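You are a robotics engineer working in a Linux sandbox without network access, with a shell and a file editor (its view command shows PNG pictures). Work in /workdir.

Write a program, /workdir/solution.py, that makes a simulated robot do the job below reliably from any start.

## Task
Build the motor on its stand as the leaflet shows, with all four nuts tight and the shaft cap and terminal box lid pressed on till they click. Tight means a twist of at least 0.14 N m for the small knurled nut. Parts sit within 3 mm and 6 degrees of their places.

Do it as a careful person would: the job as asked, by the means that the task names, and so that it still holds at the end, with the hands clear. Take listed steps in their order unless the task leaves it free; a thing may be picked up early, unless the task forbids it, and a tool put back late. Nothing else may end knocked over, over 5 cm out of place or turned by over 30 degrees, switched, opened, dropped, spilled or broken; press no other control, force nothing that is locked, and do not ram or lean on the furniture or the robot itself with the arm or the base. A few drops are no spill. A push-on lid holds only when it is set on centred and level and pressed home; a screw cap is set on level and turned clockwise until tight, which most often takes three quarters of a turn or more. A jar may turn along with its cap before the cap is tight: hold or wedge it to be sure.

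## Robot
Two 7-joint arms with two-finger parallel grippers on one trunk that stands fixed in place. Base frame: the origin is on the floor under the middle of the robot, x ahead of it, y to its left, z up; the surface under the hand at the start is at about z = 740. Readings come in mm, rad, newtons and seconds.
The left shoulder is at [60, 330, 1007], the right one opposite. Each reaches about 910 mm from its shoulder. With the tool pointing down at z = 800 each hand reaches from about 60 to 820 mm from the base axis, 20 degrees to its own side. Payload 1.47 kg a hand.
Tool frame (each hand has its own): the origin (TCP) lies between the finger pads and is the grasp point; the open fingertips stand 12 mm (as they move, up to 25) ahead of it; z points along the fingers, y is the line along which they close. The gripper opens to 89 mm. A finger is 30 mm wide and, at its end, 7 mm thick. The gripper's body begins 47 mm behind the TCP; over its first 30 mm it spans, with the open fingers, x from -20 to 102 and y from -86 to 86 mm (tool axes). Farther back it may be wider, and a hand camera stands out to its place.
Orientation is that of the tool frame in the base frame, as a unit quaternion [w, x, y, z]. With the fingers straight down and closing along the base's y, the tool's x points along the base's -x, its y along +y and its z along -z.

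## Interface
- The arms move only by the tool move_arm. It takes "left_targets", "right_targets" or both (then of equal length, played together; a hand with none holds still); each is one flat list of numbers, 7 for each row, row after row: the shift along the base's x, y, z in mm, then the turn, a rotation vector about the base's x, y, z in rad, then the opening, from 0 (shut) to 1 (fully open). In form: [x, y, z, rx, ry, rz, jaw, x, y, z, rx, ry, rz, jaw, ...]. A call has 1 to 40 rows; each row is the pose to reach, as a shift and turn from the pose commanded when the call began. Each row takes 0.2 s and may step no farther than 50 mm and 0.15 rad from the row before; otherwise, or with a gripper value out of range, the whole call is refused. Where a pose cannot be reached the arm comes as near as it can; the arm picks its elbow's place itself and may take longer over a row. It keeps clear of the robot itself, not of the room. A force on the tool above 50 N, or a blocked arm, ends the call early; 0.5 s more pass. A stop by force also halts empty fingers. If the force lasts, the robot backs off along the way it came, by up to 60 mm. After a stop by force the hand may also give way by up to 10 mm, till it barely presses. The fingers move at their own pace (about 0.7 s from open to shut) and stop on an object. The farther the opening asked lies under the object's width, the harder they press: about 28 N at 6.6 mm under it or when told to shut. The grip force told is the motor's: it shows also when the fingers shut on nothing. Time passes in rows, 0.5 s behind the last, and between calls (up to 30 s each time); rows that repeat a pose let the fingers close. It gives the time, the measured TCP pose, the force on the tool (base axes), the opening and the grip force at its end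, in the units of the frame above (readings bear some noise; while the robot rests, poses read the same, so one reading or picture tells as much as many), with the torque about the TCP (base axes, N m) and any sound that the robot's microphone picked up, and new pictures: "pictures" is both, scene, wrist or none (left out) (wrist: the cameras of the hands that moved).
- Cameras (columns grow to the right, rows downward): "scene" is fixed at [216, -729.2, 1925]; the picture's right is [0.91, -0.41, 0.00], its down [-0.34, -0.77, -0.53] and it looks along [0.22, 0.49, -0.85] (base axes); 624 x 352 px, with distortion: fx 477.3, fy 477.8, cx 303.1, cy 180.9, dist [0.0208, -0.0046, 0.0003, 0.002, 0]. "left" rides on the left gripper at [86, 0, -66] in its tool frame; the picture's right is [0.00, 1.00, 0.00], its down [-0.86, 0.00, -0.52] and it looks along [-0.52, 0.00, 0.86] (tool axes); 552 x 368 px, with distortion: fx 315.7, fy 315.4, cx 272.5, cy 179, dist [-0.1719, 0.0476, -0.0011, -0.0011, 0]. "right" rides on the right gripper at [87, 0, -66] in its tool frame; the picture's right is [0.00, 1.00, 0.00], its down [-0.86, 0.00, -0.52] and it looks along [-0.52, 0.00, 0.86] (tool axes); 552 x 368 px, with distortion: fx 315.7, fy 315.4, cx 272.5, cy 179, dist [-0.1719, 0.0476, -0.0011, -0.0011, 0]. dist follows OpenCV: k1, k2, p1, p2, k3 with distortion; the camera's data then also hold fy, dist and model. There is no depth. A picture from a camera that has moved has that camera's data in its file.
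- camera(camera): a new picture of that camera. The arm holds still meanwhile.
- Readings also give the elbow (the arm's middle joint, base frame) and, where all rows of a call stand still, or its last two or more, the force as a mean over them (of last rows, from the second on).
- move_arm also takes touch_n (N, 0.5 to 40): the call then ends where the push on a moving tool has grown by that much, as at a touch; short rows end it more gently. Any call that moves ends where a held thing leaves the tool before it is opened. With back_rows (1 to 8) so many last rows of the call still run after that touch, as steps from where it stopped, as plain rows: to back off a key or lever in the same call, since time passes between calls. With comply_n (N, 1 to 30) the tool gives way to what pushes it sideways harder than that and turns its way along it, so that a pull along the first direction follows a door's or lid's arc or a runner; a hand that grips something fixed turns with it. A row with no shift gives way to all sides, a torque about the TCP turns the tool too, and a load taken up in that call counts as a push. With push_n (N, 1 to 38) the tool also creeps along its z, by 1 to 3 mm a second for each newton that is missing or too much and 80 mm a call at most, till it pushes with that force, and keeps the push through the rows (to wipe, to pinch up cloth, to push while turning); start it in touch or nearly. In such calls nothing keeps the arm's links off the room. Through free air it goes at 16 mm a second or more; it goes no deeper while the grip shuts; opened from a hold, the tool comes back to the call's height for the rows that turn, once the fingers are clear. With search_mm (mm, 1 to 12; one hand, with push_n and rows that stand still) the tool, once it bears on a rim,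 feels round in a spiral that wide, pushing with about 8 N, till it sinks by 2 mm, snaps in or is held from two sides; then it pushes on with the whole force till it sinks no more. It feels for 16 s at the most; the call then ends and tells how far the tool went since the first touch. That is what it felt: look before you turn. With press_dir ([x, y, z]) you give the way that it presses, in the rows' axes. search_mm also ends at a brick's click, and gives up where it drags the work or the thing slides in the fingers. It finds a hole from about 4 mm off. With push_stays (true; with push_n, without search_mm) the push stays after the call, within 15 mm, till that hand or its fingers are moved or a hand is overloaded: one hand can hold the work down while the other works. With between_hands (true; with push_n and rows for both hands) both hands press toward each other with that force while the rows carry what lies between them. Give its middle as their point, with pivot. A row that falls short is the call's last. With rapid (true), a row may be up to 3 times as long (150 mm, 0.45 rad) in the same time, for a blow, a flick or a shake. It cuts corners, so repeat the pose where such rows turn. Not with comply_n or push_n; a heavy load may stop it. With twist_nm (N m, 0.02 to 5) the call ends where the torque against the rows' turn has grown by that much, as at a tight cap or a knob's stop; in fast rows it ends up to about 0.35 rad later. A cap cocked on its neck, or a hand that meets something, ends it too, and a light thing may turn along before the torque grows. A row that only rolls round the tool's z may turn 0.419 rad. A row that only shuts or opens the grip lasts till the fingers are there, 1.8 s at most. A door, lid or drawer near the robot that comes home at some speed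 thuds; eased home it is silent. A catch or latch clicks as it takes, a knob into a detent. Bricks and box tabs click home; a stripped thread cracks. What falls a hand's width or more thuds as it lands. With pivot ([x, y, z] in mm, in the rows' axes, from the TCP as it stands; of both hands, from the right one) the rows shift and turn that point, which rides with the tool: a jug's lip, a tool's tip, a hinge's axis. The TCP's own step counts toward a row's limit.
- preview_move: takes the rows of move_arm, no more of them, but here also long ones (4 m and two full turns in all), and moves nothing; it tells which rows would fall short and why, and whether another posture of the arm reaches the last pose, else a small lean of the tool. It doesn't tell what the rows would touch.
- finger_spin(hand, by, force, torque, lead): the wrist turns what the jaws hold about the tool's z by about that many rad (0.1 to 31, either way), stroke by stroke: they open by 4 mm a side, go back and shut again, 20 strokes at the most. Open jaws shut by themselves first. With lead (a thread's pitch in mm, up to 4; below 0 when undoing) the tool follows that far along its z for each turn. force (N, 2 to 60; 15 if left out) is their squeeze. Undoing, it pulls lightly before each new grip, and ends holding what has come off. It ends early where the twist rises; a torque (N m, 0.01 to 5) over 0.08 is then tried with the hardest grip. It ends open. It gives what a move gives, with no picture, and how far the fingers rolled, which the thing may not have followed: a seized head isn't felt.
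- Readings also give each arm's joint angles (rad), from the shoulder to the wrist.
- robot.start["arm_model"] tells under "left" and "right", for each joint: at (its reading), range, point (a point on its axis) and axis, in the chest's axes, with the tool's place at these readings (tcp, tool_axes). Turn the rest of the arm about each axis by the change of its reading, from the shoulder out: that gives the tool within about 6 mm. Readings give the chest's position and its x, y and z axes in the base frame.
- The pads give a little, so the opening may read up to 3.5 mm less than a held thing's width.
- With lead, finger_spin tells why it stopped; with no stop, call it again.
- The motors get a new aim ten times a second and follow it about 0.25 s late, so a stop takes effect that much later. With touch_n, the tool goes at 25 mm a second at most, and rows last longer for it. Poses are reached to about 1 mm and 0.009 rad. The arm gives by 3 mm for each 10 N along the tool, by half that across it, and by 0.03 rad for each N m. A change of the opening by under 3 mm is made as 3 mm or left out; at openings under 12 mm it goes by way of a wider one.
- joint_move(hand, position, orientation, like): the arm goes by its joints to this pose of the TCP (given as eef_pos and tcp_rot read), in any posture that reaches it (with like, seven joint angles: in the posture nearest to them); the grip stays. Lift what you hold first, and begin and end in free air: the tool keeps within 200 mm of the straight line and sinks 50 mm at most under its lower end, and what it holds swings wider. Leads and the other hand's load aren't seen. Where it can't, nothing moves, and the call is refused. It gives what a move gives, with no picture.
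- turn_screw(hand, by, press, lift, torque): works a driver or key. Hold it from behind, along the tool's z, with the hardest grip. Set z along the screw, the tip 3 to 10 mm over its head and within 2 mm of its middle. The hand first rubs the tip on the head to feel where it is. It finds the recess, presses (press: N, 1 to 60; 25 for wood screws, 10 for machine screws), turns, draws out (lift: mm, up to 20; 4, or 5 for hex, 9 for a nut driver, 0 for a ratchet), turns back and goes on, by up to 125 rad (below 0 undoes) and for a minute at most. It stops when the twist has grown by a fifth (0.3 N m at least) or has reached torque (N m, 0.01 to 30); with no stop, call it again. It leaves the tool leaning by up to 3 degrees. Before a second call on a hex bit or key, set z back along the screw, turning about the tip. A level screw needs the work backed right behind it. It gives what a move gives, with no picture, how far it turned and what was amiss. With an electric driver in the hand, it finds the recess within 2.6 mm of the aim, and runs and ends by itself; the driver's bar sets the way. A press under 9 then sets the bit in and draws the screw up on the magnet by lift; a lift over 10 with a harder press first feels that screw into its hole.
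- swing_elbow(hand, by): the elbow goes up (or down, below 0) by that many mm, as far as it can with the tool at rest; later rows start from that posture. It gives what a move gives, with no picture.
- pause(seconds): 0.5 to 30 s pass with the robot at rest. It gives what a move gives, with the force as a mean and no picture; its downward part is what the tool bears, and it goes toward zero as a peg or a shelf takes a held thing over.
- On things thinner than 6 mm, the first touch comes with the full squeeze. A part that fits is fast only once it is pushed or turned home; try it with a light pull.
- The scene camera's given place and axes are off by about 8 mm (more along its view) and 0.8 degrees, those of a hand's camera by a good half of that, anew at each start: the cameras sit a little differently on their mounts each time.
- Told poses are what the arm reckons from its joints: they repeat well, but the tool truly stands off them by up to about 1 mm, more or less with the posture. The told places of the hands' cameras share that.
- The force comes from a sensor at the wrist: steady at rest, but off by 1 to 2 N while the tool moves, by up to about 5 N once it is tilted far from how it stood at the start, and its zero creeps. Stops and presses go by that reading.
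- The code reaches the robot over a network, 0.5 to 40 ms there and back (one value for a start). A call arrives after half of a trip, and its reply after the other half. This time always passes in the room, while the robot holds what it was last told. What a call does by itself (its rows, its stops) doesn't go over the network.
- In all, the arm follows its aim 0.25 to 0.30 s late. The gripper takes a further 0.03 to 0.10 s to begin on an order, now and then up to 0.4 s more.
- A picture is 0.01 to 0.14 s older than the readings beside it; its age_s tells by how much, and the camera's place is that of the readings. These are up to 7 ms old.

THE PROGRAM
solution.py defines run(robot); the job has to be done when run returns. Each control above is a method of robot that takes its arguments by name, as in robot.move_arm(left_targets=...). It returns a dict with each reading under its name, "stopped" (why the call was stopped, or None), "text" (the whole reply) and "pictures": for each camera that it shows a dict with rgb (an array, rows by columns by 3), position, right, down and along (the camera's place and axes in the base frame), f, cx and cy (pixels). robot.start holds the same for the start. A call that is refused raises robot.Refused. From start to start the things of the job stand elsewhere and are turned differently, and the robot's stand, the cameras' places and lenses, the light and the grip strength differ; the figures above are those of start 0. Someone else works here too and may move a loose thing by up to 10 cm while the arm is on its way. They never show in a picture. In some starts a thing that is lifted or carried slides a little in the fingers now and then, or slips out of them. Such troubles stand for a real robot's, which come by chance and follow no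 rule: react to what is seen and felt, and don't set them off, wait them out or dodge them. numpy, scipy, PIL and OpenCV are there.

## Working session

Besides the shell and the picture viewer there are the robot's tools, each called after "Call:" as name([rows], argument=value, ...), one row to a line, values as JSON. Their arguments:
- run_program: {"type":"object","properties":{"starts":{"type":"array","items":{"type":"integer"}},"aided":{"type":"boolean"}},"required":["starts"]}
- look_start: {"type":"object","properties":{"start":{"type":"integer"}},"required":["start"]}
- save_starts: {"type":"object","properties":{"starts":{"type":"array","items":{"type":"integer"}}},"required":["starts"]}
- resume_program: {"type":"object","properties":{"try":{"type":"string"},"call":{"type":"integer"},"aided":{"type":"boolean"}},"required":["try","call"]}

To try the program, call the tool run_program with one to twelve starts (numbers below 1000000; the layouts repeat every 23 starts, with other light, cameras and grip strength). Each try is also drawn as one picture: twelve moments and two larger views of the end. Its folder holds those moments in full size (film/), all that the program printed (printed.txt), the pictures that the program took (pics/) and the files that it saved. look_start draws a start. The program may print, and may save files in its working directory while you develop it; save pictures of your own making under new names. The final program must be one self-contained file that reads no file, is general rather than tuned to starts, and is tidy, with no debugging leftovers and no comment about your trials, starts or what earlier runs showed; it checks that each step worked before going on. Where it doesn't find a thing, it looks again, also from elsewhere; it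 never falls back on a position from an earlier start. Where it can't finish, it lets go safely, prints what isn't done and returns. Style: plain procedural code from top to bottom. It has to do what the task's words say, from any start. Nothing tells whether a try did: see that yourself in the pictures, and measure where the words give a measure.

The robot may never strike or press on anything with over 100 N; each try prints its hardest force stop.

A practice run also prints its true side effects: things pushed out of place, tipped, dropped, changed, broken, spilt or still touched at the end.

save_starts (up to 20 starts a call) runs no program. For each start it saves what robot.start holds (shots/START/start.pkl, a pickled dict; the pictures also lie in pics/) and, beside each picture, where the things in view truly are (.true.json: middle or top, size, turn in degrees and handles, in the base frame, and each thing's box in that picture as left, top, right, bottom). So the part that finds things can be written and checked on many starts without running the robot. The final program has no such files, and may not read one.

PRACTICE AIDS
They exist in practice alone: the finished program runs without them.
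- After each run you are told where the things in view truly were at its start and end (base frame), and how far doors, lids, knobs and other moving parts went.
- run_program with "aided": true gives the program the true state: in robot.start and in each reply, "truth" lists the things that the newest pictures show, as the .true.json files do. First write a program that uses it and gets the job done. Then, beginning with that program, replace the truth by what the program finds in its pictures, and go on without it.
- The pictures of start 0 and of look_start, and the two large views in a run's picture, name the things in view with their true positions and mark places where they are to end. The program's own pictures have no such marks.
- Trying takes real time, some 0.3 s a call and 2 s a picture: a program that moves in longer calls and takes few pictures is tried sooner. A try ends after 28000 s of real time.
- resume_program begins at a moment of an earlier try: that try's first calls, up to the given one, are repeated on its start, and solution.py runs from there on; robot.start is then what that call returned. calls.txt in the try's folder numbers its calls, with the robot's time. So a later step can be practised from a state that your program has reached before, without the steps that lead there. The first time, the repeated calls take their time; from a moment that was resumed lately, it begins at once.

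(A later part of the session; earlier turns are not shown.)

```bash
cd /workdir; ls; wc -l src/*; cat src/00_head.py src/10_geometry.py src/20_models.py
```

```text
__pycache__
pics
runs
shots
solution.py
src
start0
tmp
   11 src/00_head.py
  119 src/10_geometry.py
   32 src/20_models.py
   81 src/30_motion.py
  182 src/40_vision.py
  123 src/50_finding.py
   31 src/dev.py
   92 src/p2.py
   72 src/proto.py
  743 total
"""Builds the fan motor on its stand in the order of the leaflet.

The hand cameras find the parts and are calibrated on the stand. Each part is measured
where it lies, again in the fingers, set in by touch, and checked before the next one.
Lengths are in mm and angles in degrees; a part's frame has its origin under its middle.
"""
import cv2
import numpy as np
from scipy import ndimage
from scipy.spatial.transform import Rotation

# ---------------------------------------------------------------- geometry

def unit(v):
    return v / (np.linalg.norm(v, axis=-1, keepdims=True) + 1e-12)


def turn(vector):
    return Rotation.from_rotvec(vector).as_matrix()


def turn_vector(R):
    return Rotation.from_matrix(R).as_rotvec()


def rz(degrees):
    return turn([0, 0, np.radians(degrees)])


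def heading(v):
    return np.degrees(np.arctan2(v[1], v[0]))


def wrap(angle, period=360.0):
    return (angle + period / 2) % period - period / 2


def lean_of(R):
    """Angle between a frame's z and the vertical, in degrees."""
    return np.degrees(np.arccos(np.clip(R[2, 2], -1, 1)))


def tool_axes(yaw, pitch):
    """Fingers down at pitch 0; a positive pitch swings them away from the camera's side."""
    return rz(yaw) @ turn([0, -np.radians(pitch), 0]) @ np.diag([-1.0, 1.0, -1.0])


def compose(a, b):
    """A pose is (place, axes). This is b, given in the frame a."""
    return a[0] + a[1] @ b[0], a[1] @ b[1]


def invert(a):
    return -a[1].T @ a[0], a[1].T


def upright(x, y, z, yaw=0.0):
    return np.array([x, y, z], float), rz(yaw)


def tube(inner, outer, low, high, edges="tbis", x=0.0, y=0.0):
    """Solid of a model. Edges that show: top, bottom, inner top, sides."""
    return "tube", edges, (x, y, inner, outer, low, high)


def box(x0, x1, y0, y1, low, high, edges="tbs"):
    return "box", edges, (x0, x1, y0, y1, low, high)


def outline(model, eye):
    """Points and tangents along a model's edges, as seen from eye (model frame)."""
    points, tangents = [np.zeros((0, 3))], [np.zeros((0, 3))]

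    def circle(x, y, r, z):
        a = np.linspace(0, 2 * np.pi, int(np.clip(4.5 * r, 20, 120)), endpoint=False)
        points.append(np.c_[x + r * np.cos(a), y + r * np.sin(a), z + 0 * a])
        tangents.append(np.c_[-np.sin(a), np.cos(a), 0 * a])

    def line(a, b):
        a, b = np.array(a), np.array(b)
        length = np.linalg.norm(b - a)
        end = min(2 / length, 0.33)
        t = np.linspace(end, 1 - end, int(np.clip(length / 1.6, 2, 70)))[:, None]
        points.append(a + (b - a) * t)
        tangents.append((b - a) / length + 0 * t)

    for kind, edges, size in model:
        if kind == "tube":
            x, y, inner, outer, low, high = size
            for letter, r, z in (("t", outer, high), ("b", outer, low), ("i", inner, high)):
                if letter in edges and r > 0:
                    circle(x, y, r, z)
            if "s" in edges:
                toward = np.arctan2(eye[1] - y, eye[0] - x)
                side = np.arccos(min(1, outer / (np.hypot(eye[0] - x, eye[1] - y) + 1e-6)))
                for a in (toward - side, toward + side):
                    at = x + outer * np.cos(a), y + outer * np.sin(a)
                    line((*at, low), (*at, high))
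        else:
            x0, x1, y0, y1, low, high = size
            corners = (x0, y0), (x1, y0), (x1, y1), (x0, y1)
            for a, b in zip(corners, corners[1:] + corners[:1]):
                for letter, one, two in (("t", (*a, high), (*b, high)), ("b", (*a, low), (*b, low)),
                                         ("s", (*a, low), (*a, high))):
                    if letter in edges:
                        line(one, two)
    return np.vstack(points), np.vstack(tangents)


def hidden(model, pose, points, eye, slack=0.15):
    """Which points a model at this pose hides from the eye (base frame)."""
    start = (points - pose[0]) @ pose[1]
    way = (eye - pose[0]) @ pose[1] - start
    way[abs(way) < 1e-9] = 1e-9
    hit = np.zeros(len(points), bool)
    for kind, _, size in model:
        if kind == "tube":
            x, y, inner, outer, low, high = size
            a, b = (low - 0.01 - start[:, 2]) / way[:, 2], (high - slack - start[:, 2]) / way[:, 2]
            enter, leave = np.maximum(np.minimum(a, b), 0), np.minimum(np.maximum(a, b), 1)
            q, d = start[:, :2] - (x, y), way[:, :2]
            nearest = np.clip(-(q * d).sum(1) / (d * d).sum(1), enter, np.maximum(leave, enter))
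            r = [np.linalg.norm(q + d * t[:, None], axis=1) for t in (nearest, enter, leave)]
            hit |= (leave > enter) & (r[0] < outer - slack) & ((np.maximum(r[1], r[2]) > inner + slack) | (inner == 0))
        else:
            a, b = (np.add(size[0::2], slack) - start) / way, (np.subtract(size[1::2], slack) - start) / way
            hit |= np.maximum(np.minimum(a, b).max(1), 0) < np.minimum(np.maximum(a, b).min(1), 1)
    return hit


# ---------------------------------------------------------------- the things of the job

TABLE = 740.0
STUDS = [(32.1, 32.1), (-32.1, -32.1), (32.1, -32.1), (-32.1, 32.1)]
CUP_X, BOX_X = -69.25, 78.3

MODEL = {
    "stand": [box(-100, 100, -65, 65, 0, 11, "t"), box(-94.3, 104.2, -46.1, 46.1, 40.4, 48, "tb"),
              tube(15.15, 20, 48, 58, "ti"), tube(36.5, 41.05, 48, 64.1, "ti"),
              tube(15.25, 18.35, 48, 71.4, x=CUP_X), box(56, 100.6, -22.3, 22.3, 48, 76.2),
              box(57.8, 98.8, -20.5, 20.5, 76.1, 76.2, "t")]
             + [tube(0, 8, 48, 64.1, "t", x, y) for x, y in STUDS]
             + [tube(0, 2.7, 64.1, 117, "s", x, y) for x, y in STUDS],
    "washer": [tube(9.5, 14.4, 0, 2, "ti")],
    "washer rest": [box(-30, 30, -24, 24, 0, 8, "t"), box(-6.8, 6.8, -20, 20, 8, 18, "t")],
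    "bearing": [tube(4.95, 15, 0, 8.9, "ti"), tube(7.7, 12.6, 8.89, 8.9, "ti")],
    "stator": [tube(22.5, 41.2, 12.3, 32.2, "tbs"), tube(23.8, 34.9, 32.2, 40, "ti"), tube(25, 33.5, 40, 43, ""),
               tube(25, 34, 0, 12.3, "")] + [tube(3.5, 9.05, 12.3, 32.2, "tbis", x, y) for x, y in STUDS],
    "rotor": [tube(0, 5, 0, 41, ""), tube(0, 21.4, 41, 67.3, "tbs"), tube(0, 6.85, 67.3, 76, "s"),
              tube(0, 4.9, 76, 106, "s"), tube(0, 4.05, 106, 145, "s")],
    "rotor holder": [box(-40.1, 40.1, -40.1, 40.1, 0, 50)],
    "spacer": [tube(5.55, 8.4, 0, 8, "tis")],
    "shield": [tube(0, 40.9, 0, 25, "tbs"), tube(5.5, 19.25, 25, 35.3)]
              + [tube(3.45, 9, 0, 24.8, "tbis", x, y) for x, y in STUDS],
    "nut": [tube(3, 10.3, 10.3, 21), tube(0, 5.35, 0, 10.3, "")],
    "seal": [tube(5, 10.35, 0, 8)],
    "fan": [tube(0, 39.5, 0, 3, "t"), tube(4, 10.9, 3, 24.2, "tis")],
    "cap": [tube(0, 9, 0, 13.3, "tbs"), tube(0, 7.4, 13.3, 15, "t")],
    "lid": [box(-22.6, 22.6, -22.6, 22.6, 6, 15.5), box(-20, 20, -20, 20, 0, 6, "")],
    "capacitor": [tube(0, 15.1, 0, 55.2, "tbs"), tube(0, 15.1, 36.2, 46, "tb"), tube(0, 7, 55.2, 63, "")],
}
```

```bash
cd /workdir; cat src/30_motion.py src/40_vision.py
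```

```text
# ---------------------------------------------------------------- moving the hands

FULL_GAP = 88.8
SIDE = {"left": 1, "right": -1}
CAMERA_PLACE = np.array([86.45, 0.0, -66.3])
CAMERA_AXES = Rotation.from_matrix([[0, -0.856, -0.517], [1, 0, 0], [0, -0.517, 0.856]]).as_matrix()

state = {}
hands = {}


class Trouble(Exception):
    """A step didn't work out."""


def tip_reach(gap):
    """How far the fingertips stand ahead of the TCP: they swing on 55 mm links."""
    return np.sqrt(55.0 ** 2 - (gap / 2 - 9.0) ** 2) - 30.0


def bearing(name, place):
    return heading(place[:2] - (60, 330 * SIDE[name]))


def read(reply):
    """Takes over a reply's readings. The told aim is kept unless the hand has left it."""
    for name, hand in hands.items():
        if name + "_eef_pos" not in reply:
            continue
        w, x, y, z = reply[name + "_tcp_rot"]
        hand["R"] = Rotation.from_quat([x, y, z, w]).as_matrix()
        hand["told"] = np.array(reply[name + "_eef_pos"], float)
        hand["p"] = hand["told"] + hand["offset"]
        hand["gap"] = reply[name + "_finger_gap"]
        hand["force"] = np.array(reply[name + "_force"], float)
        hand["joints"] = np.array(reply[name + "_joint angles"], float)
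        hand["elbow"] = np.array(reply[name + "_elbow"], float)
        if np.linalg.norm(turn_vector(hand["R"] @ hand["aim"].T)) > 0.014:
            hand["aim"] = hand["R"]
            rough = bearing(name, hand["p"]) + SIDE[name] * (180 + np.degrees(hand["joints"][6]))
            hand["yaw"] = rough + wrap(heading(-hand["R"][:, 0]) - rough)
            hand["pitch"] = np.degrees(np.arcsin(-hand["R"][2, 0]))
    return reply


def call(control, **arguments):
    return read(getattr(state["robot"], control)(**arguments))


def move(name, way=(), gap=None, step=40.0, rest=0, **options):
    """Moves through the poses (place, yaw, pitch) of way; rest rows stand still at the end."""
    hand = hands[name]
    if gap is not None:
        hand["jaw"] = float(np.clip(gap / FULL_GAP, 0, 1))
    poses, last = [], np.r_[hand["p"], hand["yaw"], hand["pitch"]]
    for place, yaw, pitch in way:
        goal = np.r_[hand["p"] + np.round(place - hand["p"]), yaw, pitch]
        count = max(np.linalg.norm((goal - last)[:3]) / step, np.linalg.norm((goal - last)[3:]) / 7.5, 1)
        poses += list(np.linspace(last, goal, int(np.ceil(count)) + 1)[1:])
        last = goal
    poses += [last] * (rest if way else max(rest, 1))
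    origin = hand["p"]
    while poses:
        count = min(40, sum(abs(pose[3] - hand["yaw"]) + abs(pose[4] - hand["pitch"]) < 170 for pose in poses[:40]))
        batch, poses = poses[:count], poses[count:]
        rows = [np.r_[pose[:3] - origin, turn_vector(tool_axes(*pose[3:]) @ hand["aim"].T) * bool(way), hand["jaw"]]
                for pose in batch]
        origin = batch[-1][:3]
        if way:
            hand.update(yaw=batch[-1][3], pitch=batch[-1][4], aim=tool_axes(*batch[-1][3:]))
        reply = call("move_arm", **{name + "_targets": np.concatenate(rows).tolist()}, **options)
        if reply["stopped"] or np.linalg.norm(hand["p"] - origin) > 25:
            break
    return reply


def shift(name, by, **options):
    hand = hands[name]
    return move(name, [(hand["p"] + by, hand["yaw"], hand["pitch"])], **options)


# ---------------------------------------------------------------- pictures and model fitting

def make_view(picture, name):
    """A picture with its camera; a hand camera's view also holds the pose of the tool."""
    axes = Rotation.from_matrix(np.transpose([picture[key] for key in ("right", "down", "along")])).as_matrix()
    view = dict(name=name, told=(np.array(picture["position"], float), axes), rgb=picture["rgb"],
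                image=cv2.GaussianBlur(picture["rgb"].astype(np.float32), (0, 0), 0.6),
                lens=np.array([picture["f"], picture.get("fy", picture["f"]), picture["cx"], picture["cy"]]),
                dist=np.array(picture.get("dist", np.zeros(5)), float))
    if name in hands:
        hand = hands[name]
        view.update(tool=compose(view["told"], invert((CAMERA_PLACE, CAMERA_AXES))), gap=hand["gap"])
        hand["offset"] = view["tool"][0] - hand["told"]
        hand["p"] = view["tool"][0]
    return view


def snap(name):
    return make_view(state["robot"].camera(camera=name)["pictures"][name], name)


def camera_of(view):
    if view["name"] not in hands:
        return view["told"]
    return compose(view["told"], hands[view["name"]]["mount"])


def project(view, points):
    """Pixels of points; those out of sight get far-off pixels."""
    place, axes = camera_of(view)
    c = (points - place) @ axes
    depth = np.maximum(c[..., 2], 1e-3)
    x, y = c[..., 0] / depth, c[..., 1] / depth
    r = np.minimum(x * x + y * y, 2.0)
    k1, k2, p1, p2, k3 = view["dist"]
    g = 1 + r * (k1 + r * (k2 + r * k3))
    xy = np.stack([x * g + 2 * p1 * x * y + p2 * (r + 2 * x * x), y * g + p1 * (r + 2 * y * y) + 2 * p2 * x * y], -1)
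    return np.clip(xy * view["lens"][:2] + view["lens"][2:], -3000, 3000)


def in_picture(view, pixels, border=3):
    height, width = view["rgb"].shape[:2]
    return ((pixels >= border) & (pixels < (width - border - 1, height - border - 1))).all(-1)


def sample(image, pixels):
    grid = pixels.reshape(len(pixels), -1, 2).astype(np.float32)
    found = cv2.remap(image, grid, None, cv2.INTER_LINEAR, borderMode=cv2.BORDER_REPLICATE)
    return found.reshape(pixels.shape[:-1] + image.shape[2:])


def finger_model(gap, margin=0.0):
    tip, inner = tip_reach(gap), gap / 2 - margin
    solids = []
    for width, low, high in ((7, -70, tip), (15, -70, tip - 17), (32, -70, tip - 38)):
        for a, b in ((inner, inner + width + 2 * margin), (-inner - width - 2 * margin, -inner)):
            solids.append(box(-16 - margin, 16 + margin, a, b, low, high + margin, ""))
    return solids


def edges_in(view, model, pose, others=()):
    """The model's edge points that the view shows, with their pixels and picture normals."""
    eye = camera_of(view)[0]
    points, tangents = outline(model, (eye - pose[0]) @ pose[1])
    points, tangents = points @ pose[1].T + pose[0], tangents @ pose[1].T
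    pixels = project(view, points)
    shown = in_picture(view, pixels) & ~hidden(model, pose, points, eye)
    for other, other_pose in others:
        shown &= ~hidden(other, other_pose, points, eye)
    if "tool" in view:
        shown &= ~hidden(finger_model(view["gap"], 1.2), view["tool"], points, eye)
    along = unit(project(view, points[shown] + 0.1 * tangents[shown]) - pixels[shown])
    return points[shown], pixels[shown], along[:, ::-1] * (1, -1)


def grid(*ranges):
    """All combinations of the given values, one per row."""
    return np.stack(np.meshgrid(*ranges, indexing="ij"), -1).reshape(-1, len(ranges)).astype(float)


def search(view, model, pose, moves, frame=np.eye(3), pivot=0.0, others=(), blur=1.0):
    """Tries shifts and turns (mm, degrees, in frame) of a model; gives the pose that meets most edges."""
    points, _, normals = edges_in(view, model, pose, others)
    if len(points) < 12:
        return pose
    every = len(points) // 300 + 1
    centre, normals = pose[0] + pivot * pose[1][:, 2], normals[::every]
    shifts, turns = moves[:, :3] @ frame.T, turn(np.radians(moves[:, 3:]) @ frame.T)
    pixels = project(view, (points[::every] - centre) @ turns.transpose(0, 2, 1) + (centre + shifts)[:, None])
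    smooth = cv2.GaussianBlur(view["image"], (0, 0), blur)
    change = sum(sample(np.gradient(smooth, axis=1 - k), pixels) * normals[:, k, None] for k in (0, 1))
    change = np.linalg.norm(change, axis=2)
    best = (change / (change + 4)).mean(1).argmax()
    return centre + shifts[best] + turns[best] @ (pose[0] - centre), turns[best] @ pose[1]


def edge_profiles(view, pixels, normals, reach):
    """Colour change along each normal, in half pixels from -reach to reach."""
    steps = np.arange(-reach - 0.5, reach + 0.51, 0.5)
    line = pixels[:, None] + normals[:, None] * steps[:, None]
    side = 0.8 * (normals[:, ::-1] * (1, -1))[:, None]
    colours = (sample(view["image"], line + side) + sample(view["image"], line - side)) / 2
    return steps[1:-1], np.linalg.norm(colours[:, 2:] - colours[:, :-2], axis=2)


def match_edges(view, points, pixels, normals, reach):
    """For each edge point: how far off the picture's edge lies, its weight, and pixels per mm."""
    steps, change = edge_profiles(view, pixels, normals, reach + 0.5)
    peak = (change[:, 1:-1] >= change[:, :-2]) & (change[:, 1:-1] > change[:, 2:])
    merit = np.sqrt(change[:, 1:-1]) * peak * np.exp(-(steps[1:-1] / reach) ** 2)
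    best, row = merit.argmax(1) + 1, np.arange(len(points))
    a, b, c = change[row, best - 1], change[row, best], change[row, best + 1]
    off = steps[best] + np.clip(0.25 * (a - c) / np.minimum(a - 2 * b + c, -1e-6), -0.25, 0.25)
    weight = np.clip((b - 2.5) / 10, 0, 1) * (merit.max(1) > 0)
    slope = np.stack([((project(view, points + 0.1 * e) - pixels) * normals).sum(1) * 10 for e in np.eye(3)], 1)
    return off, weight, slope


def robust_step(jacobian, off, weight, reach, drift):
    """Least squares with outliers weighted down; each unknown has a prior of 1 about -drift."""
    step = np.zeros(jacobian.shape[1])
    for _ in range(8):
        w = weight / (1 + ((off - jacobian @ step) / (reach / 4)) ** 2)
        step = np.linalg.solve(jacobian.T @ (jacobian * w[:, None]) + 2 * np.eye(len(step)),
                               jacobian.T @ (w * off) - 2 * drift)
    return step


def fit(views, model, pose, spread, others=(), frame=np.eye(3), pivot=0.0, reaches=(4, 3, 2, 2, 1.5)):
    """Moves a model onto the edges in the views. spread: how far it may be off, in mm along and
    degrees about the axes of frame. Gives the pose and the share of its edges that were found."""
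    spread = np.r_[spread[:3], np.radians(spread[3:])]
    drift, share = np.zeros(6), 0.0
    for reach in reaches:
        centre = pose[0] + pivot * pose[1][:, 2]
        rows = []
        for view in views:
            points, pixels, normals = edges_in(view, model, pose, others)
            if len(points):
                off, weight, slope = match_edges(view, points, pixels, normals, reach)
                rows.append(np.c_[slope @ frame, np.cross(points - centre, slope) @ frame, off, weight])
        if sum(map(len, rows)) < 12:
            return pose, 0.0
        rows = np.vstack(rows)
        step = robust_step(rows[:, :6] * spread, rows[:, 6], rows[:, 7], reach, drift)
        drift += step
        share = np.mean(rows[:, 7] * (abs(rows[:, 6] - rows[:, :6] @ (step * spread)) < 0.8))
        R = turn(frame @ (step * spread)[3:])
        pose = centre + R @ (pose[0] - centre) + frame @ (step * spread)[:3], R @ pose[1]
    return pose, share


def calibrate(name, views, stand, stand_spread):
    """Fits how a hand's camera sits on its mount, and the stand's pose with it."""
    hand = hands[name]
    spread = np.r_[5, 5, 5, np.radians([0.6, 0.6, 0.6]), stand_spread, stand_spread, 0.05, np.radians(stand_spread / 2)]
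    drift = np.r_[hand["mount"][0], turn_vector(hand["mount"][1]), 0, 0, 0, 0] / spread
    for reach in (20, 8, 4, 3, 2, 2, 1.5):
        rows = []
        for view in views:
            eye, axes = camera_of(view)
            points, pixels, normals = edges_in(view, MODEL["stand"], stand)
            if len(points) < 12:
                continue
            off, weight, slope = match_edges(view, points, pixels, normals, min(reach, 4))
            if reach > 4:
                steps = np.linspace(-reach, reach, 21)
                moves = grid(steps, steps, [0], [0], [0], np.linspace(-reach, reach, 5) / 5)
                seen = compose(search(view, MODEL["stand"], stand, moves, blur=reach / 12), invert(stand))
                off = ((project(view, points @ seen[1].T + seen[0]) - pixels) * normals).sum(1)
                weight = np.ones(len(off))
            rows.append(np.c_[-slope @ view["told"][1], -np.cross(points - eye, slope) @ axes, slope,
                              np.cross(points - stand[0], slope)[:, 2], off, weight])
        rows = np.vstack(rows)
        step = robust_step(rows[:, :10] * spread, rows[:, 10], rows[:, 11], reach, drift)
        drift += step
        step *= spread
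        hand["mount"] = hand["mount"][0] + step[:3], hand["mount"][1] @ turn(step[3:6])
        stand = stand[0] + step[6:9], turn([0, 0, step[9]]) @ stand[1]
    return stand, np.mean(rows[:, 11] * (abs(rows[:, 10]) < 0.8))
```

```bash
cd /workdir; cat src/50_finding.py src/dev.py; cat tmp/mk.sh
```

```text
# ---------------------------------------------------------------- finding things by their colours

# Ranges of log red/green, log blue/green and log green, each less that of the table.
COLOURS = {
    "table": ((-0.14, 0.12), (-0.11, 0.11), (-9, 9)),
    "blue": ((-0.5, 0.12), (0.17, 0.7), (-9, 9)),
    "red": ((0.58, 9), (-0.25, 0.14), (-9, 9)),
    "brass": ((0.2, 0.58), (-9, -0.27), (-9, 9)),
    "wood": ((0.36, 0.6), (-0.42, -0.15), (-9, 9)),
    "dark": ((0.14, 0.38), (-0.06, 0.18), (-9, 0.2)),
    "white": ((0.17, 0.36), (-0.08, 0.1), (0.15, 9)),
    "grey": ((0.16, 0.36), (-0.06, 0.16), (-9, 9)),
}

# How a part shows from above: rings (colour, height, radii), and the radius outside which the table shows.
LOOKS = {
    "stator": ([("red", 42, 26, 33), ("no red", 42, 0, 18)], 54),
    "shield": ([("blue", 25, 10, 38)], 54),
    "rotor": ([("grey", 76, 9, 19), ("wood", 50, 30, 38)], 58),
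    "fan": ([("white", 6, 0, 36)], 41),
    "washer": ([("dark", 20, 10.5, 13.5), ("wood", 10, 17, 23)], 40),
    "lid": ([("dark", 15.5, 0, 20)], 33),
    "capacitor": ([("white", 55, 0, 13)], 17),
    "bearing": ([("red", 9, 8.5, 12), ("no red", 9, 0, 4.5)], 16),
    "cap": ([("red", 15, 0, 7)], 11),
    "nut": ([("brass", 21, 4.5, 9)], 12),
    "spacer": ([("brass", 8, 6, 8), ("no brass", 8, 0, 3.5)], 10),
    "seal": ([("dark", 8, 6, 9.5)], 12),
}


def colour_map(view, colour):
    """How well each pixel has this colour, from 0 to 1."""
    if colour.startswith("no "):
        return 1 - colour_map(view, colour[3:])
    red, green, blue = cv2.split(np.log(cv2.GaussianBlur(view["image"], (0, 0), 0.6) + 12))
    tones = np.dstack([red - green, blue - green, green])
    hand = hands[view["name"]]
    if "table tone" not in hand:
        hand["table tone"] = np.median(tones[(red - green < -0.15) & (blue - green < 0.15)], axis=0)
    low, high = np.transpose(COLOURS[colour]) + hand["table tone"]
    return np.clip(0.5 + np.minimum(tones - low, high - tones) / (0.06, 0.06, 0.2), 0, 1).min(2).astype(np.float32)


def clear_of_fingers(view):
    """1 for the pixels in which no finger shows."""
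    mask = np.ones(view["rgb"].shape[:2], np.float32)
    for _, _, size in finger_model(view["gap"], 3.0):
        corners = grid(size[0:2], size[2:4], (-35, size[5])) @ view["tool"][1].T + view["tool"][0]
        cv2.fillConvexPoly(mask, cv2.convexHull(project(view, corners).astype(np.int32)), 0)
    return mask


def seen_at(view, image, points):
    """An image's values at points in the room, and whether the view shows each point."""
    pixels = project(view, points)
    return sample(image, pixels), in_picture(view, pixels) * sample(clear_of_fingers(view), pixels)


def plan_points(centre, half_sizes, step):
    """A level grid of points about centre, as rows by columns by 3."""
    x, y = (np.arange(-half, half + 0.1, step) for half in half_sizes)
    return (grid(x, y, [0]) + (centre[0], centre[1], TABLE)).reshape(len(x), len(y), 3)


def plan_of(views, colour, points):
    """How well the points have this colour, as a mean over the views; steep and near ones count more."""
    total, weights = 0.0, 1e-9
    for view in views:
        value, shown = seen_at(view, colour_map(view, colour), points)
        ray = camera_of(view)[0] - points
        weight = shown * 1e4 * ray[..., 2] ** 4 / np.sum(ray * ray, axis=-1) ** 3
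        total, weights = total + weight * value, weights + weight
    return total / weights


def seen_free(views, points, margin=1):
    """How surely points lie in free air: some view shows the bare table behind them."""
    free = 0.0
    for view in views:
        table = cv2.erode(colour_map(view, "table"), np.ones((2 * margin + 1,) * 2, np.uint8))
        value, shown = seen_at(view, table, points)
        free = np.maximum(free, value * shown)
    return free


def mean_under(plan, mask):
    return cv2.filter2D(plan.astype(np.float32), -1, mask.astype(np.float32) / mask.sum())


def find_stand(views):
    """The stand's rough pose and how well it shows: a blue plate with a dark box and cup on it."""
    points = plan_points((570, 0), (380, 380), 4.0)
    blue = plan_of(views, "blue", points + (0, 0, 55))
    around = plan_points((0, 0), (132, 132), 4.0)
    best = 0.0, None
    for yaw in range(0, 360, 4):
        x, y, _ = np.moveaxis(around @ rz(yaw), -1, 0)
        plate, rim = (abs(x - 5) < 99) & (abs(y) < 46), (abs(x - 5) < 115) & (abs(y) < 62)
        dark = (abs(x - BOX_X) < 23) & (abs(y) < 23) | (np.hypot(x - CUP_X, y) < 18)
        score = mean_under(blue, plate & ~dark) - mean_under(blue, rim & ~plate) / 2 - mean_under(blue, dark) / 3
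        if score.max() > best[0]:
            best = score.max(), upright(*points.reshape(-1, 3)[score.argmax()], yaw)
    return best


def find_parts(views, kinds, centre, half_sizes, step=2.0):
    """For each kind, the places (score, place) at which the views show such a part, best first."""
    points = plan_points(centre, half_sizes, step)
    free = seen_free(views, points, 0)
    found = {}
    for kind in kinds:
        rings, clear = LOOKS[kind]
        size = step * np.ceil((clear + 6) / step)
        radius = np.linalg.norm(plan_points((0, 0), (size, size), step)[..., :2], axis=2)
        score = mean_under(free, (radius > clear + 1) & (radius < clear + 6))
        for colour, height, inner, outer in rings:
            score = score * mean_under(plan_of(views, colour, points + (0, 0, height)), (radius >= inner) & (radius <= outer))
        peaks = (score > 0.12) & (score == ndimage.maximum_filter(score, int(2 * clear / step)))
        found[kind] = sorted(zip(score[peaks], points[peaks]), key=lambda spot: -spot[0])
    return found


# ---- development helpers
import pickle, os, time
np.set_printoptions(suppress=True, precision=2, linewidth=160)
CALLS=[0]; TRUTH={}
class Wrap:
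    def __init__(s, robot): s.r=robot; s.start=robot.start; s.Refused=robot.Refused
    def __getattr__(s, k):
        f=getattr(s.r,k)
        def g(**kw):
            r=f(**kw); CALLS[0]+=1
            if r.get('truth'): TRUTH['now']=r['truth']
            state['last']=r
            return r
        return g
def extra(r):
    keep=[l for l in r['text'].split('\n') if not any(k in l for k in('_eef_pos','_tcp_rot','_joint angles','_elbow','chest','_force:','_ft_torque','_finger_gap','joints allow','time_s','mean force','stopped in row'))]
    return ' | '.join(keep)
def note(tag,name,r=None):
    h=hands[name]; r=r or state['last']
    print(f"[{CALLS[0]}] {tag}: p {h['p']} tipz {h['p'][2]-tip_reach(h['gap'])-TABLE:.1f} yaw {h['yaw']:.0f} gap {h['gap']} grip {r.get(name+'_gripper_force')} F {h['force']} T {r.get(name+'_ft_torque')} stop {(r['stopped'] or '')[:22]} {extra(r)}",flush=True)
def overlay(tag,view,items,sc=3,pad=12):
    im=cv2.resize(view['rgb'][:,:,::-1],None,fx=sc,fy=sc,interpolation=cv2.INTER_CUBIC);U=[]
    for k,(model,pose,others) in enumerate(items):
        u=edges_in(view,model,pose,others)[1];U.append(u)
        for q in u: cv2.circle(im,tuple(int(t) for t in ((q+.5)*sc-.5)*16),9,[(0,255,255),(255,0,255),(0,255,0)][k%3],-1,cv2.LINE_AA,4)
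    os.makedirs('dbg',exist_ok=True);cv2.imwrite(f'dbg/{CALLS[0]:04d}_{tag}.jpg',im[::-1,::-1])
def checkpoint(tag):
    pickle.dump(dict(hands=hands,state={k:v for k,v in state.items() if k not in('robot','last')},calls=CALLS[0]),open(f'ck_{tag}.pkl','wb'))
    print('CHECKPOINT',tag,CALLS[0],flush=True)
def restore(path):
    d=pickle.load(open(path,'rb'));hands.update(d['hands']);state.update(d['state']);CALLS[0]=d['calls']
#!/bin/bash
cd /workdir/src; cat "$@" > /workdir/solution.py; python3 -m py_compile /workdir/solution.py
```

```bash
cd /workdir; cat src/proto.py src/p2.py
```

```text
NAMES={'motor flange stand':'stand','preload washer':'washer','ball bearing':'bearing','fan motor stator':'stator','cage rotor':'rotor','brass spacer':'spacer','rear end shield':'shield','shaft seal':'seal','cooling fan':'fan','run capacitor':'capacitor','small knurled nut':'nut','terminal box lid':'lid','shaft cap':'cap'}
def mv(name,way=(),**k): return move(name,way,pictures='none',**k)
def travel(name,p,yaw,pitch=0,z=1000,**k):
    h=hands[name];z=max(z,p[2]);return mv(name,[(np.r_[h['p'][:2],max(z,h['p'][2])],h['yaw'],h['pitch']),(np.r_[p[:2],z],yaw,pitch),(p,yaw,pitch)],**k)
def view_pose(target,dist,yaw,pitch):
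    R=tool_axes(yaw,pitch);return np.array(target)-R@(CAMERA_PLACE+CAMERA_AXES[:,2]*dist),yaw,pitch
def park(name): travel(name,np.array([380,SIDE[name]*430.,1050]),SIDE[name]*60)
def truth(kind):
    T=[t for t in TRUTH.get('now',[]) if NAMES.get(t['name'])==kind]
    S=state['stand']
    for t in T:
        loc=(np.array(t['centre'])-S[0])@S[1]
        if abs(loc[0])<130 and abs(loc[1])<90: print('   truth',kind,'in stand frame',loc,'z',np.array(t['foot_top_z'])-740,'tilt',t['tilt'],'yaw',round(t['yaw']-heading(S[1][:,0]),1))
def setup(robot):
    for n in SIDE: hands[n]=dict(offset=np.zeros(3),aim=tool_axes(0,0),yaw=0.,pitch=0.,jaw=1.,mount=(np.zeros(3),np.eye(3)))
    read(robot.start)
    state['things']=[dict(kind=NAMES[t['name']],pose=upright(*t['centre'][:2],t['foot_top_z'][0],t['yaw'])) for t in robot.start['truth'] if t['name'] in NAMES]
    state['things'].append(dict(kind='lid',pose=upright(602,-62,740,-75)))
    S=state['things'][0]['pose'];S=(S[0]-S[1][:,0]*2.1,S[1]);state['placed']=[]
    for n,o in(('right','left'),('left','right')):
        park(o);V=[]
        for k,(yaw,pitch) in enumerate(((10,-20),(90,0),(180,0),(270,0))):
            w=view_pose(S[0]+[0,0,55],210,SIDE[n]*yaw,pitch)
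            if k==0: travel(n,*w,rest=2)
            else: mv(n,[w],rest=2)
            V.append(snap(n))
        S,q=calibrate(n,V,S);print(n,S[0],heading(S[1][:,0]),q,hands[n]['mount'][0],np.degrees(turn_vector(hands[n]['mount'][1])),hands[n]['joints'])
    state['stand']=S
def pick(name,kind,width,tipz,yaw,index=0,spare=8,squeeze=None):
    th=[t for t in state['things'] if t['kind']==kind][index];pose=th['pose'];h=hands[name]
    top=max(s[2][5] for s in MODEL[kind])
    p=pose[0]+[0,0,top+30+tip_reach(88)]
    travel(name,p,yaw,gap=88.8,rest=2);v=snap(name)
    sym=kind in('stator','shield','lid')
    T=min((t for t in TRUTH['now'] if NAMES.get(t['name'])==kind),key=lambda t:np.linalg.norm(t['centre']-pose[0]))
    if np.linalg.norm((T['centre']-pose[0])[:2])>4:
        th['pose']=upright(*T['centre'][:2],T['foot_top_z'][0],T['yaw']);print('moved',T);return pick(name,kind,width,tipz,yaw,index,spare,squeeze)
    pose,q=fit([v],MODEL[kind],pose,[3,3,0,0,0,3*sym],reaches=(6,5,4,3,2,1.5));print(kind,'at',pose[0],'was',th['pose'][0],'q',round(q,2));overlay(kind+'_lie',v,[(MODEL[kind],pose,())])
    if sym: yaw+=wrap(heading(pose[1][:,0])-yaw,90)
    p=pose[0]+[0,0,tipz+tip_reach(width)]
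    mv(name,[(np.r_[p[:2],h['p'][2]],yaw,0)],gap=min(88.8,width+spare),rest=1)
    mv(name,[(p,yaw,0)],touch_n=6);note('down',name)
    mv(name,gap=0 if squeeze is None else width-squeeze,rest=2);note('grip',name)
    h['held']=compose(invert((h['p'],h['R'])),pose);h['kind']=kind
    if kind=='rotor': shift(name,[0,0,50],pictures='none',step=10)
    return pose
def blockers():
    return [(MODEL[k],compose(state['stand'],p)) for k,p in state['placed']]
def hover(name,goal,z,yaw,spread=(1.5,.5,1.5,0,2,0),fitshaft=False):
    h=hands[name];kind=h['kind'];S=state['stand']
    def tcp(z):
        R=tool_axes(yaw,0);return compose(state['stand'],upright(*goal,z))[0]-R@h['held'][0]
    travel(name,tcp(z),yaw,z=max(960,TABLE+195+h['held'][0][2]),rest=2);v=snap(name)
    p0=compose(v['tool'],h['held'])
    pose,q=fit([v],MODEL[kind],p0,spread,frame=v['tool'][1],pivot=h['held'][0][2]-20)
    held=compose(invert(v['tool']),pose)
    oth=blockers()+[(MODEL[kind],pose)]
    S,qs=fit([v],MODEL['stand'],S,[1,1,0,0,0,.5],oth)
    print(kind,'held',held[0],'was',h['held'][0],'lean',round(lean_of(pose[1]),2),'q',round(q,2),'stand',S[0],round(heading(S[1][:,0]),2),round(qs,2))
    overlay(kind+'_hover',v,[(MODEL[kind],pose,()),(MODEL['stand'],S,oth)])
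    h['held']=held;state['stand']=S
    if kind in('stator','shield','lid'): yaw+=wrap(heading(S[1][:,0])-heading(pose[1][:,0]),90)
    p=tcp(z)
    if fitshaft:
        tip,q=fit([v],[tube(0,4.05,106,145,'s'),tube(0,3,145,146,'t')],compose(S,upright(0,0,state['rotor_z'])),[1.5,1.5,0,0,0,0],[(MODEL[kind],pose)])
        print('shaft',(tip[0]-S[0])@S[1],q);overlay(kind+'_shaft',v,[(MODEL['rotor'],tip,())]);p=p+np.r_[(tip[0]-S[0])[:2],0]
    mv(name,[(p,yaw,0)],rest=1);print('  residual',h['p']-p)
def bottom(name): h=hands[name];return round(compose((h['p'],h['R']),h['held'])[0][2]-TABLE,1)
def lower(name,z,touch=5,**k):
    r=shift(name,[0,0,z-bottom(name)],pictures='none',touch_n=touch,step=4,**k);note(f'lower part z {bottom(name)}',name);return r
def release(name,spare=6,up=60):
    h=hands[name];mv(name,gap=min(88.8,h['gap']+spare),rest=2);note('open',name);shift(name,[0,0,up],pictures='none',rest=2,step=20);v=snap(name);truth(h['kind'])
def roll(n,deg,gap0=None,gap1=None,**k):
    h=hands[n];cnt=int(np.ceil(abs(deg)/23.5));rows=[]
    if gap0 is not None: h['jaw']=gap0/FULL_GAP;rows.append([0]*6+[h['jaw']])
    for i in range(1,cnt+1): rows.append([0,0,0,*turn_vector(rz(deg*i/cnt)),h['jaw']])
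    if gap1 is not None: h['jaw']=gap1/FULL_GAP;rows.append(rows[-1][:6]+[h['jaw']])
    h['yaw']+=deg;h['aim']=tool_axes(h['yaw'],0)
    r=call('move_arm',**{n+'_targets':[float(x) for row in rows for x in row]},pictures='none',**k);note(f"roll {deg} t {r['time_s']:.1f} j7 {h['joints'][6]:.2f}",n);return r
def nut(n,idx,stud,mode):
    h=hands[n];b=bearing(n,compose(state['stand'],upright(*STUDS[stud],0))[0]);y0=round(b-25)
    pick(n,'nut',20.6,14,-30,idx);hover(n,STUDS[stud],130,y0);lower(n,100,touch=4)
    try:
        if mode==0: roll(n,-300,push_n=4)
        elif mode==1: roll(n,-300,push_n=4,comply_n=2)
        else: roll(n,-300)
    except Exception as e: print('REFUSED',e);return
    shift(n,[0,0,4],pictures='none',touch_n=5,step=1);note('pull',n)
    print('bottom',bottom(n))
    mv(n,rest=2);note('rest',n)
    for k in range(8):
        roll(n,300,gap0=29);shift(n,[0,0,-1],pictures='none')
        r=roll(n,-300,gap0=17,twist_nm=0.08,**(dict(comply_n=2) if mode==1 else {}))
        if r['stopped']: break
    mv(n,rest=2);note('rest',n)
    if mode!=1:
        for k in range(2):
            y=h['yaw'];mv(n,[(h['p'],y-a,0) for a in range(2,42,2)],gap=0,twist_nm=0.1,rest=0);note(f"slow {h['yaw']-y:.1f}",n);mv(n,rest=2);note('rest',n)
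    for k in range(3):
        r=call('finger_spin',hand=n,by=6,lead=1.0,torque=0.22);note(f"spin t {r['time_s']:.1f}",n)
        if r['stopped']: break
    shift(n,[0,0,70],pictures='none',rest=2,step=20);snap(n);truth('nut');truth('stand')
def experiment(robot):
    restore('/workdir/runs/010_start10/ck_nut1.pkl');CALLS[0]=129;read(robot.start)
    L='left';Rr='right';print('wall',time.time())
    shift(Rr,[0,0,70],pictures='none',rest=2,step=20)
    for idx,stud,mode in((2,0,0),(3,2,1),(0,3,2)):
        nut(Rr,idx,stud,mode);print('wall',time.time())
    checkpoint('nuts')
    pick(Rr,'seal',20.7,1.5,-30,squeeze=4);hover(Rr,(0,0),178,-91);lower(Rr,117,touch=8)
    release(Rr,up=70);checkpoint('seal')
    pick(Rr,'fan',21.8,16,-30);hover(Rr,(0,0),178,-91);lower(Rr,120,touch=10)
    release(Rr,up=50);checkpoint('fan')
    pick(Rr,'cap',18,3,-30);hover(Rr,(0,0),178,-91);lower(Rr,145,touch=5)
    for f in(12,20,30):
        r=lower(Rr,140,touch=f)
        if 'click' in r['text']: break
    print(r['text'][-300:],[k for k in r if 'left' not in k and 'right' not in k])
    release(Rr,up=50);checkpoint('cap')
    pick(Rr,'lid',45.2,7,-75);hover(Rr,(BOX_X,0),100,-91,spread=(1.5,.5,1.5,0,2,2));lower(Rr,60,touch=5)
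    for f in(12,20,30):
        r=lower(Rr,60,touch=f)
        if 'click' in r['text']: break
    release(Rr,up=110);checkpoint('lid');park(Rr)
    pick(L,'capacitor',30.2,35,30);hover(L,(CUP_X,0),90,89);lower(L,40,touch=8);release(L,up=110);park(L);print('wall',time.time())

def stretch(name,place,yaw,pitch):
    z=tool_axes(yaw,pitch)[:,2];d=place-247*z-(60,330*SIDE[name],1007)
    return np.linalg.norm(d-76*unit(d-(d@z)*z))
def look_pose(name,target,distance,rel,pitch):
    best=None
    for r in range(20,341,10):
        for p in range(-30,26,5):
            w=view_pose(target,distance,bearing(name,target)+SIDE[name]*r,p)
            rr=SIDE[name]*(w[1]-bearing(name,w[0]))
            cost=abs(r-rel)+3*abs(p-pitch)+20*max(0,stretch(name,*w)-625)+20*max(0,TABLE+195-w[0][2])+20*max(0,20-rr,rr-340)
            if best is None or cost<best[0]: best=cost,w
    return best[1]
def home(name):
    p=np.array([400,SIDE[name]*420.,1060]);h=hands[name];yaw=SIDE[name]*50
    x,y,z,w=Rotation.from_matrix(tool_axes(yaw,0)).as_quat()
    call('joint_move',hand=name,position=p.tolist(),orientation=[w,x,y,z],like=[0.25,-0.3,0,2.1,0,1.3,-2.5])
def survey_run(robot):
    for n in SIDE: hands[n]=dict(offset=np.zeros(3),aim=tool_axes(0,0),yaw=0.,pitch=0.,jaw=1.,mount=(np.zeros(3),np.eye(3)))
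    read(robot.start);log=[];out=open('log.txt','w');t0=time.time()
    def shot(n,tag,w):
        if w is not None: r=mv(n,[w],rest=1,step=48);print(n,tag,np.round(w[0]),round(w[1]),w[2],round(stretch(n,*w)),np.round(hands[n]['p']-w[0]),hands[n]['joints'],r['time_s'],file=out)
        r=state['robot'].camera(camera=n);make_view(r['pictures'][n],n);h=hands[n]
        log.append(dict(tag=tag,name=n,pic=r['pictures'][n],gap=h['gap'],joints=h['joints'],p=h['p'],truth=r.get('truth')))
    T=[t for t in robot.start['truth'] if 'stand' in t['name']][0];S=np.array(T['centre'])*[1,1,0]+[0,0,740]
    for n in SIDE: home(n);print(n,hands[n]['joints'],hands[n]['yaw'],state['last']['time_s'],file=out)
    for n in('right','left'):
        s=SIDE[n]
        shot(n,'first',look_pose(n,np.array([570,s*40,740.]),450,30,-12))
        for rel,pitch in((30,-10),(100,0),(180,0),(260,0)): shot(n,'stand',look_pose(n,S+[0,0,55],240,rel,pitch))
        mv(n,[(hands[n]['p']+[-40,0,100],hands[n]['yaw'],0)])
        for (dx,dy),rel,pitch in(((-60,220),150,-15),((120,230),30,-10),((0,380),30,-20)): shot(n,'survey',look_pose(n,S+[dx,s*dy,0],400,rel,pitch))
        home(n)
    r=state['robot'].camera(camera='scene');log.append(dict(tag='scene',name='scene',pic=r['pictures']['scene'],truth=r.get('truth')))
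    pickle.dump(log,open('log.pkl','wb'));print('wall',round(t0),round(time.time()-t0))
def run(robot):
    state['robot']=Wrap(robot)
    if robot.start['time_s']>1: experiment(robot)
    else: survey_run(robot)
```

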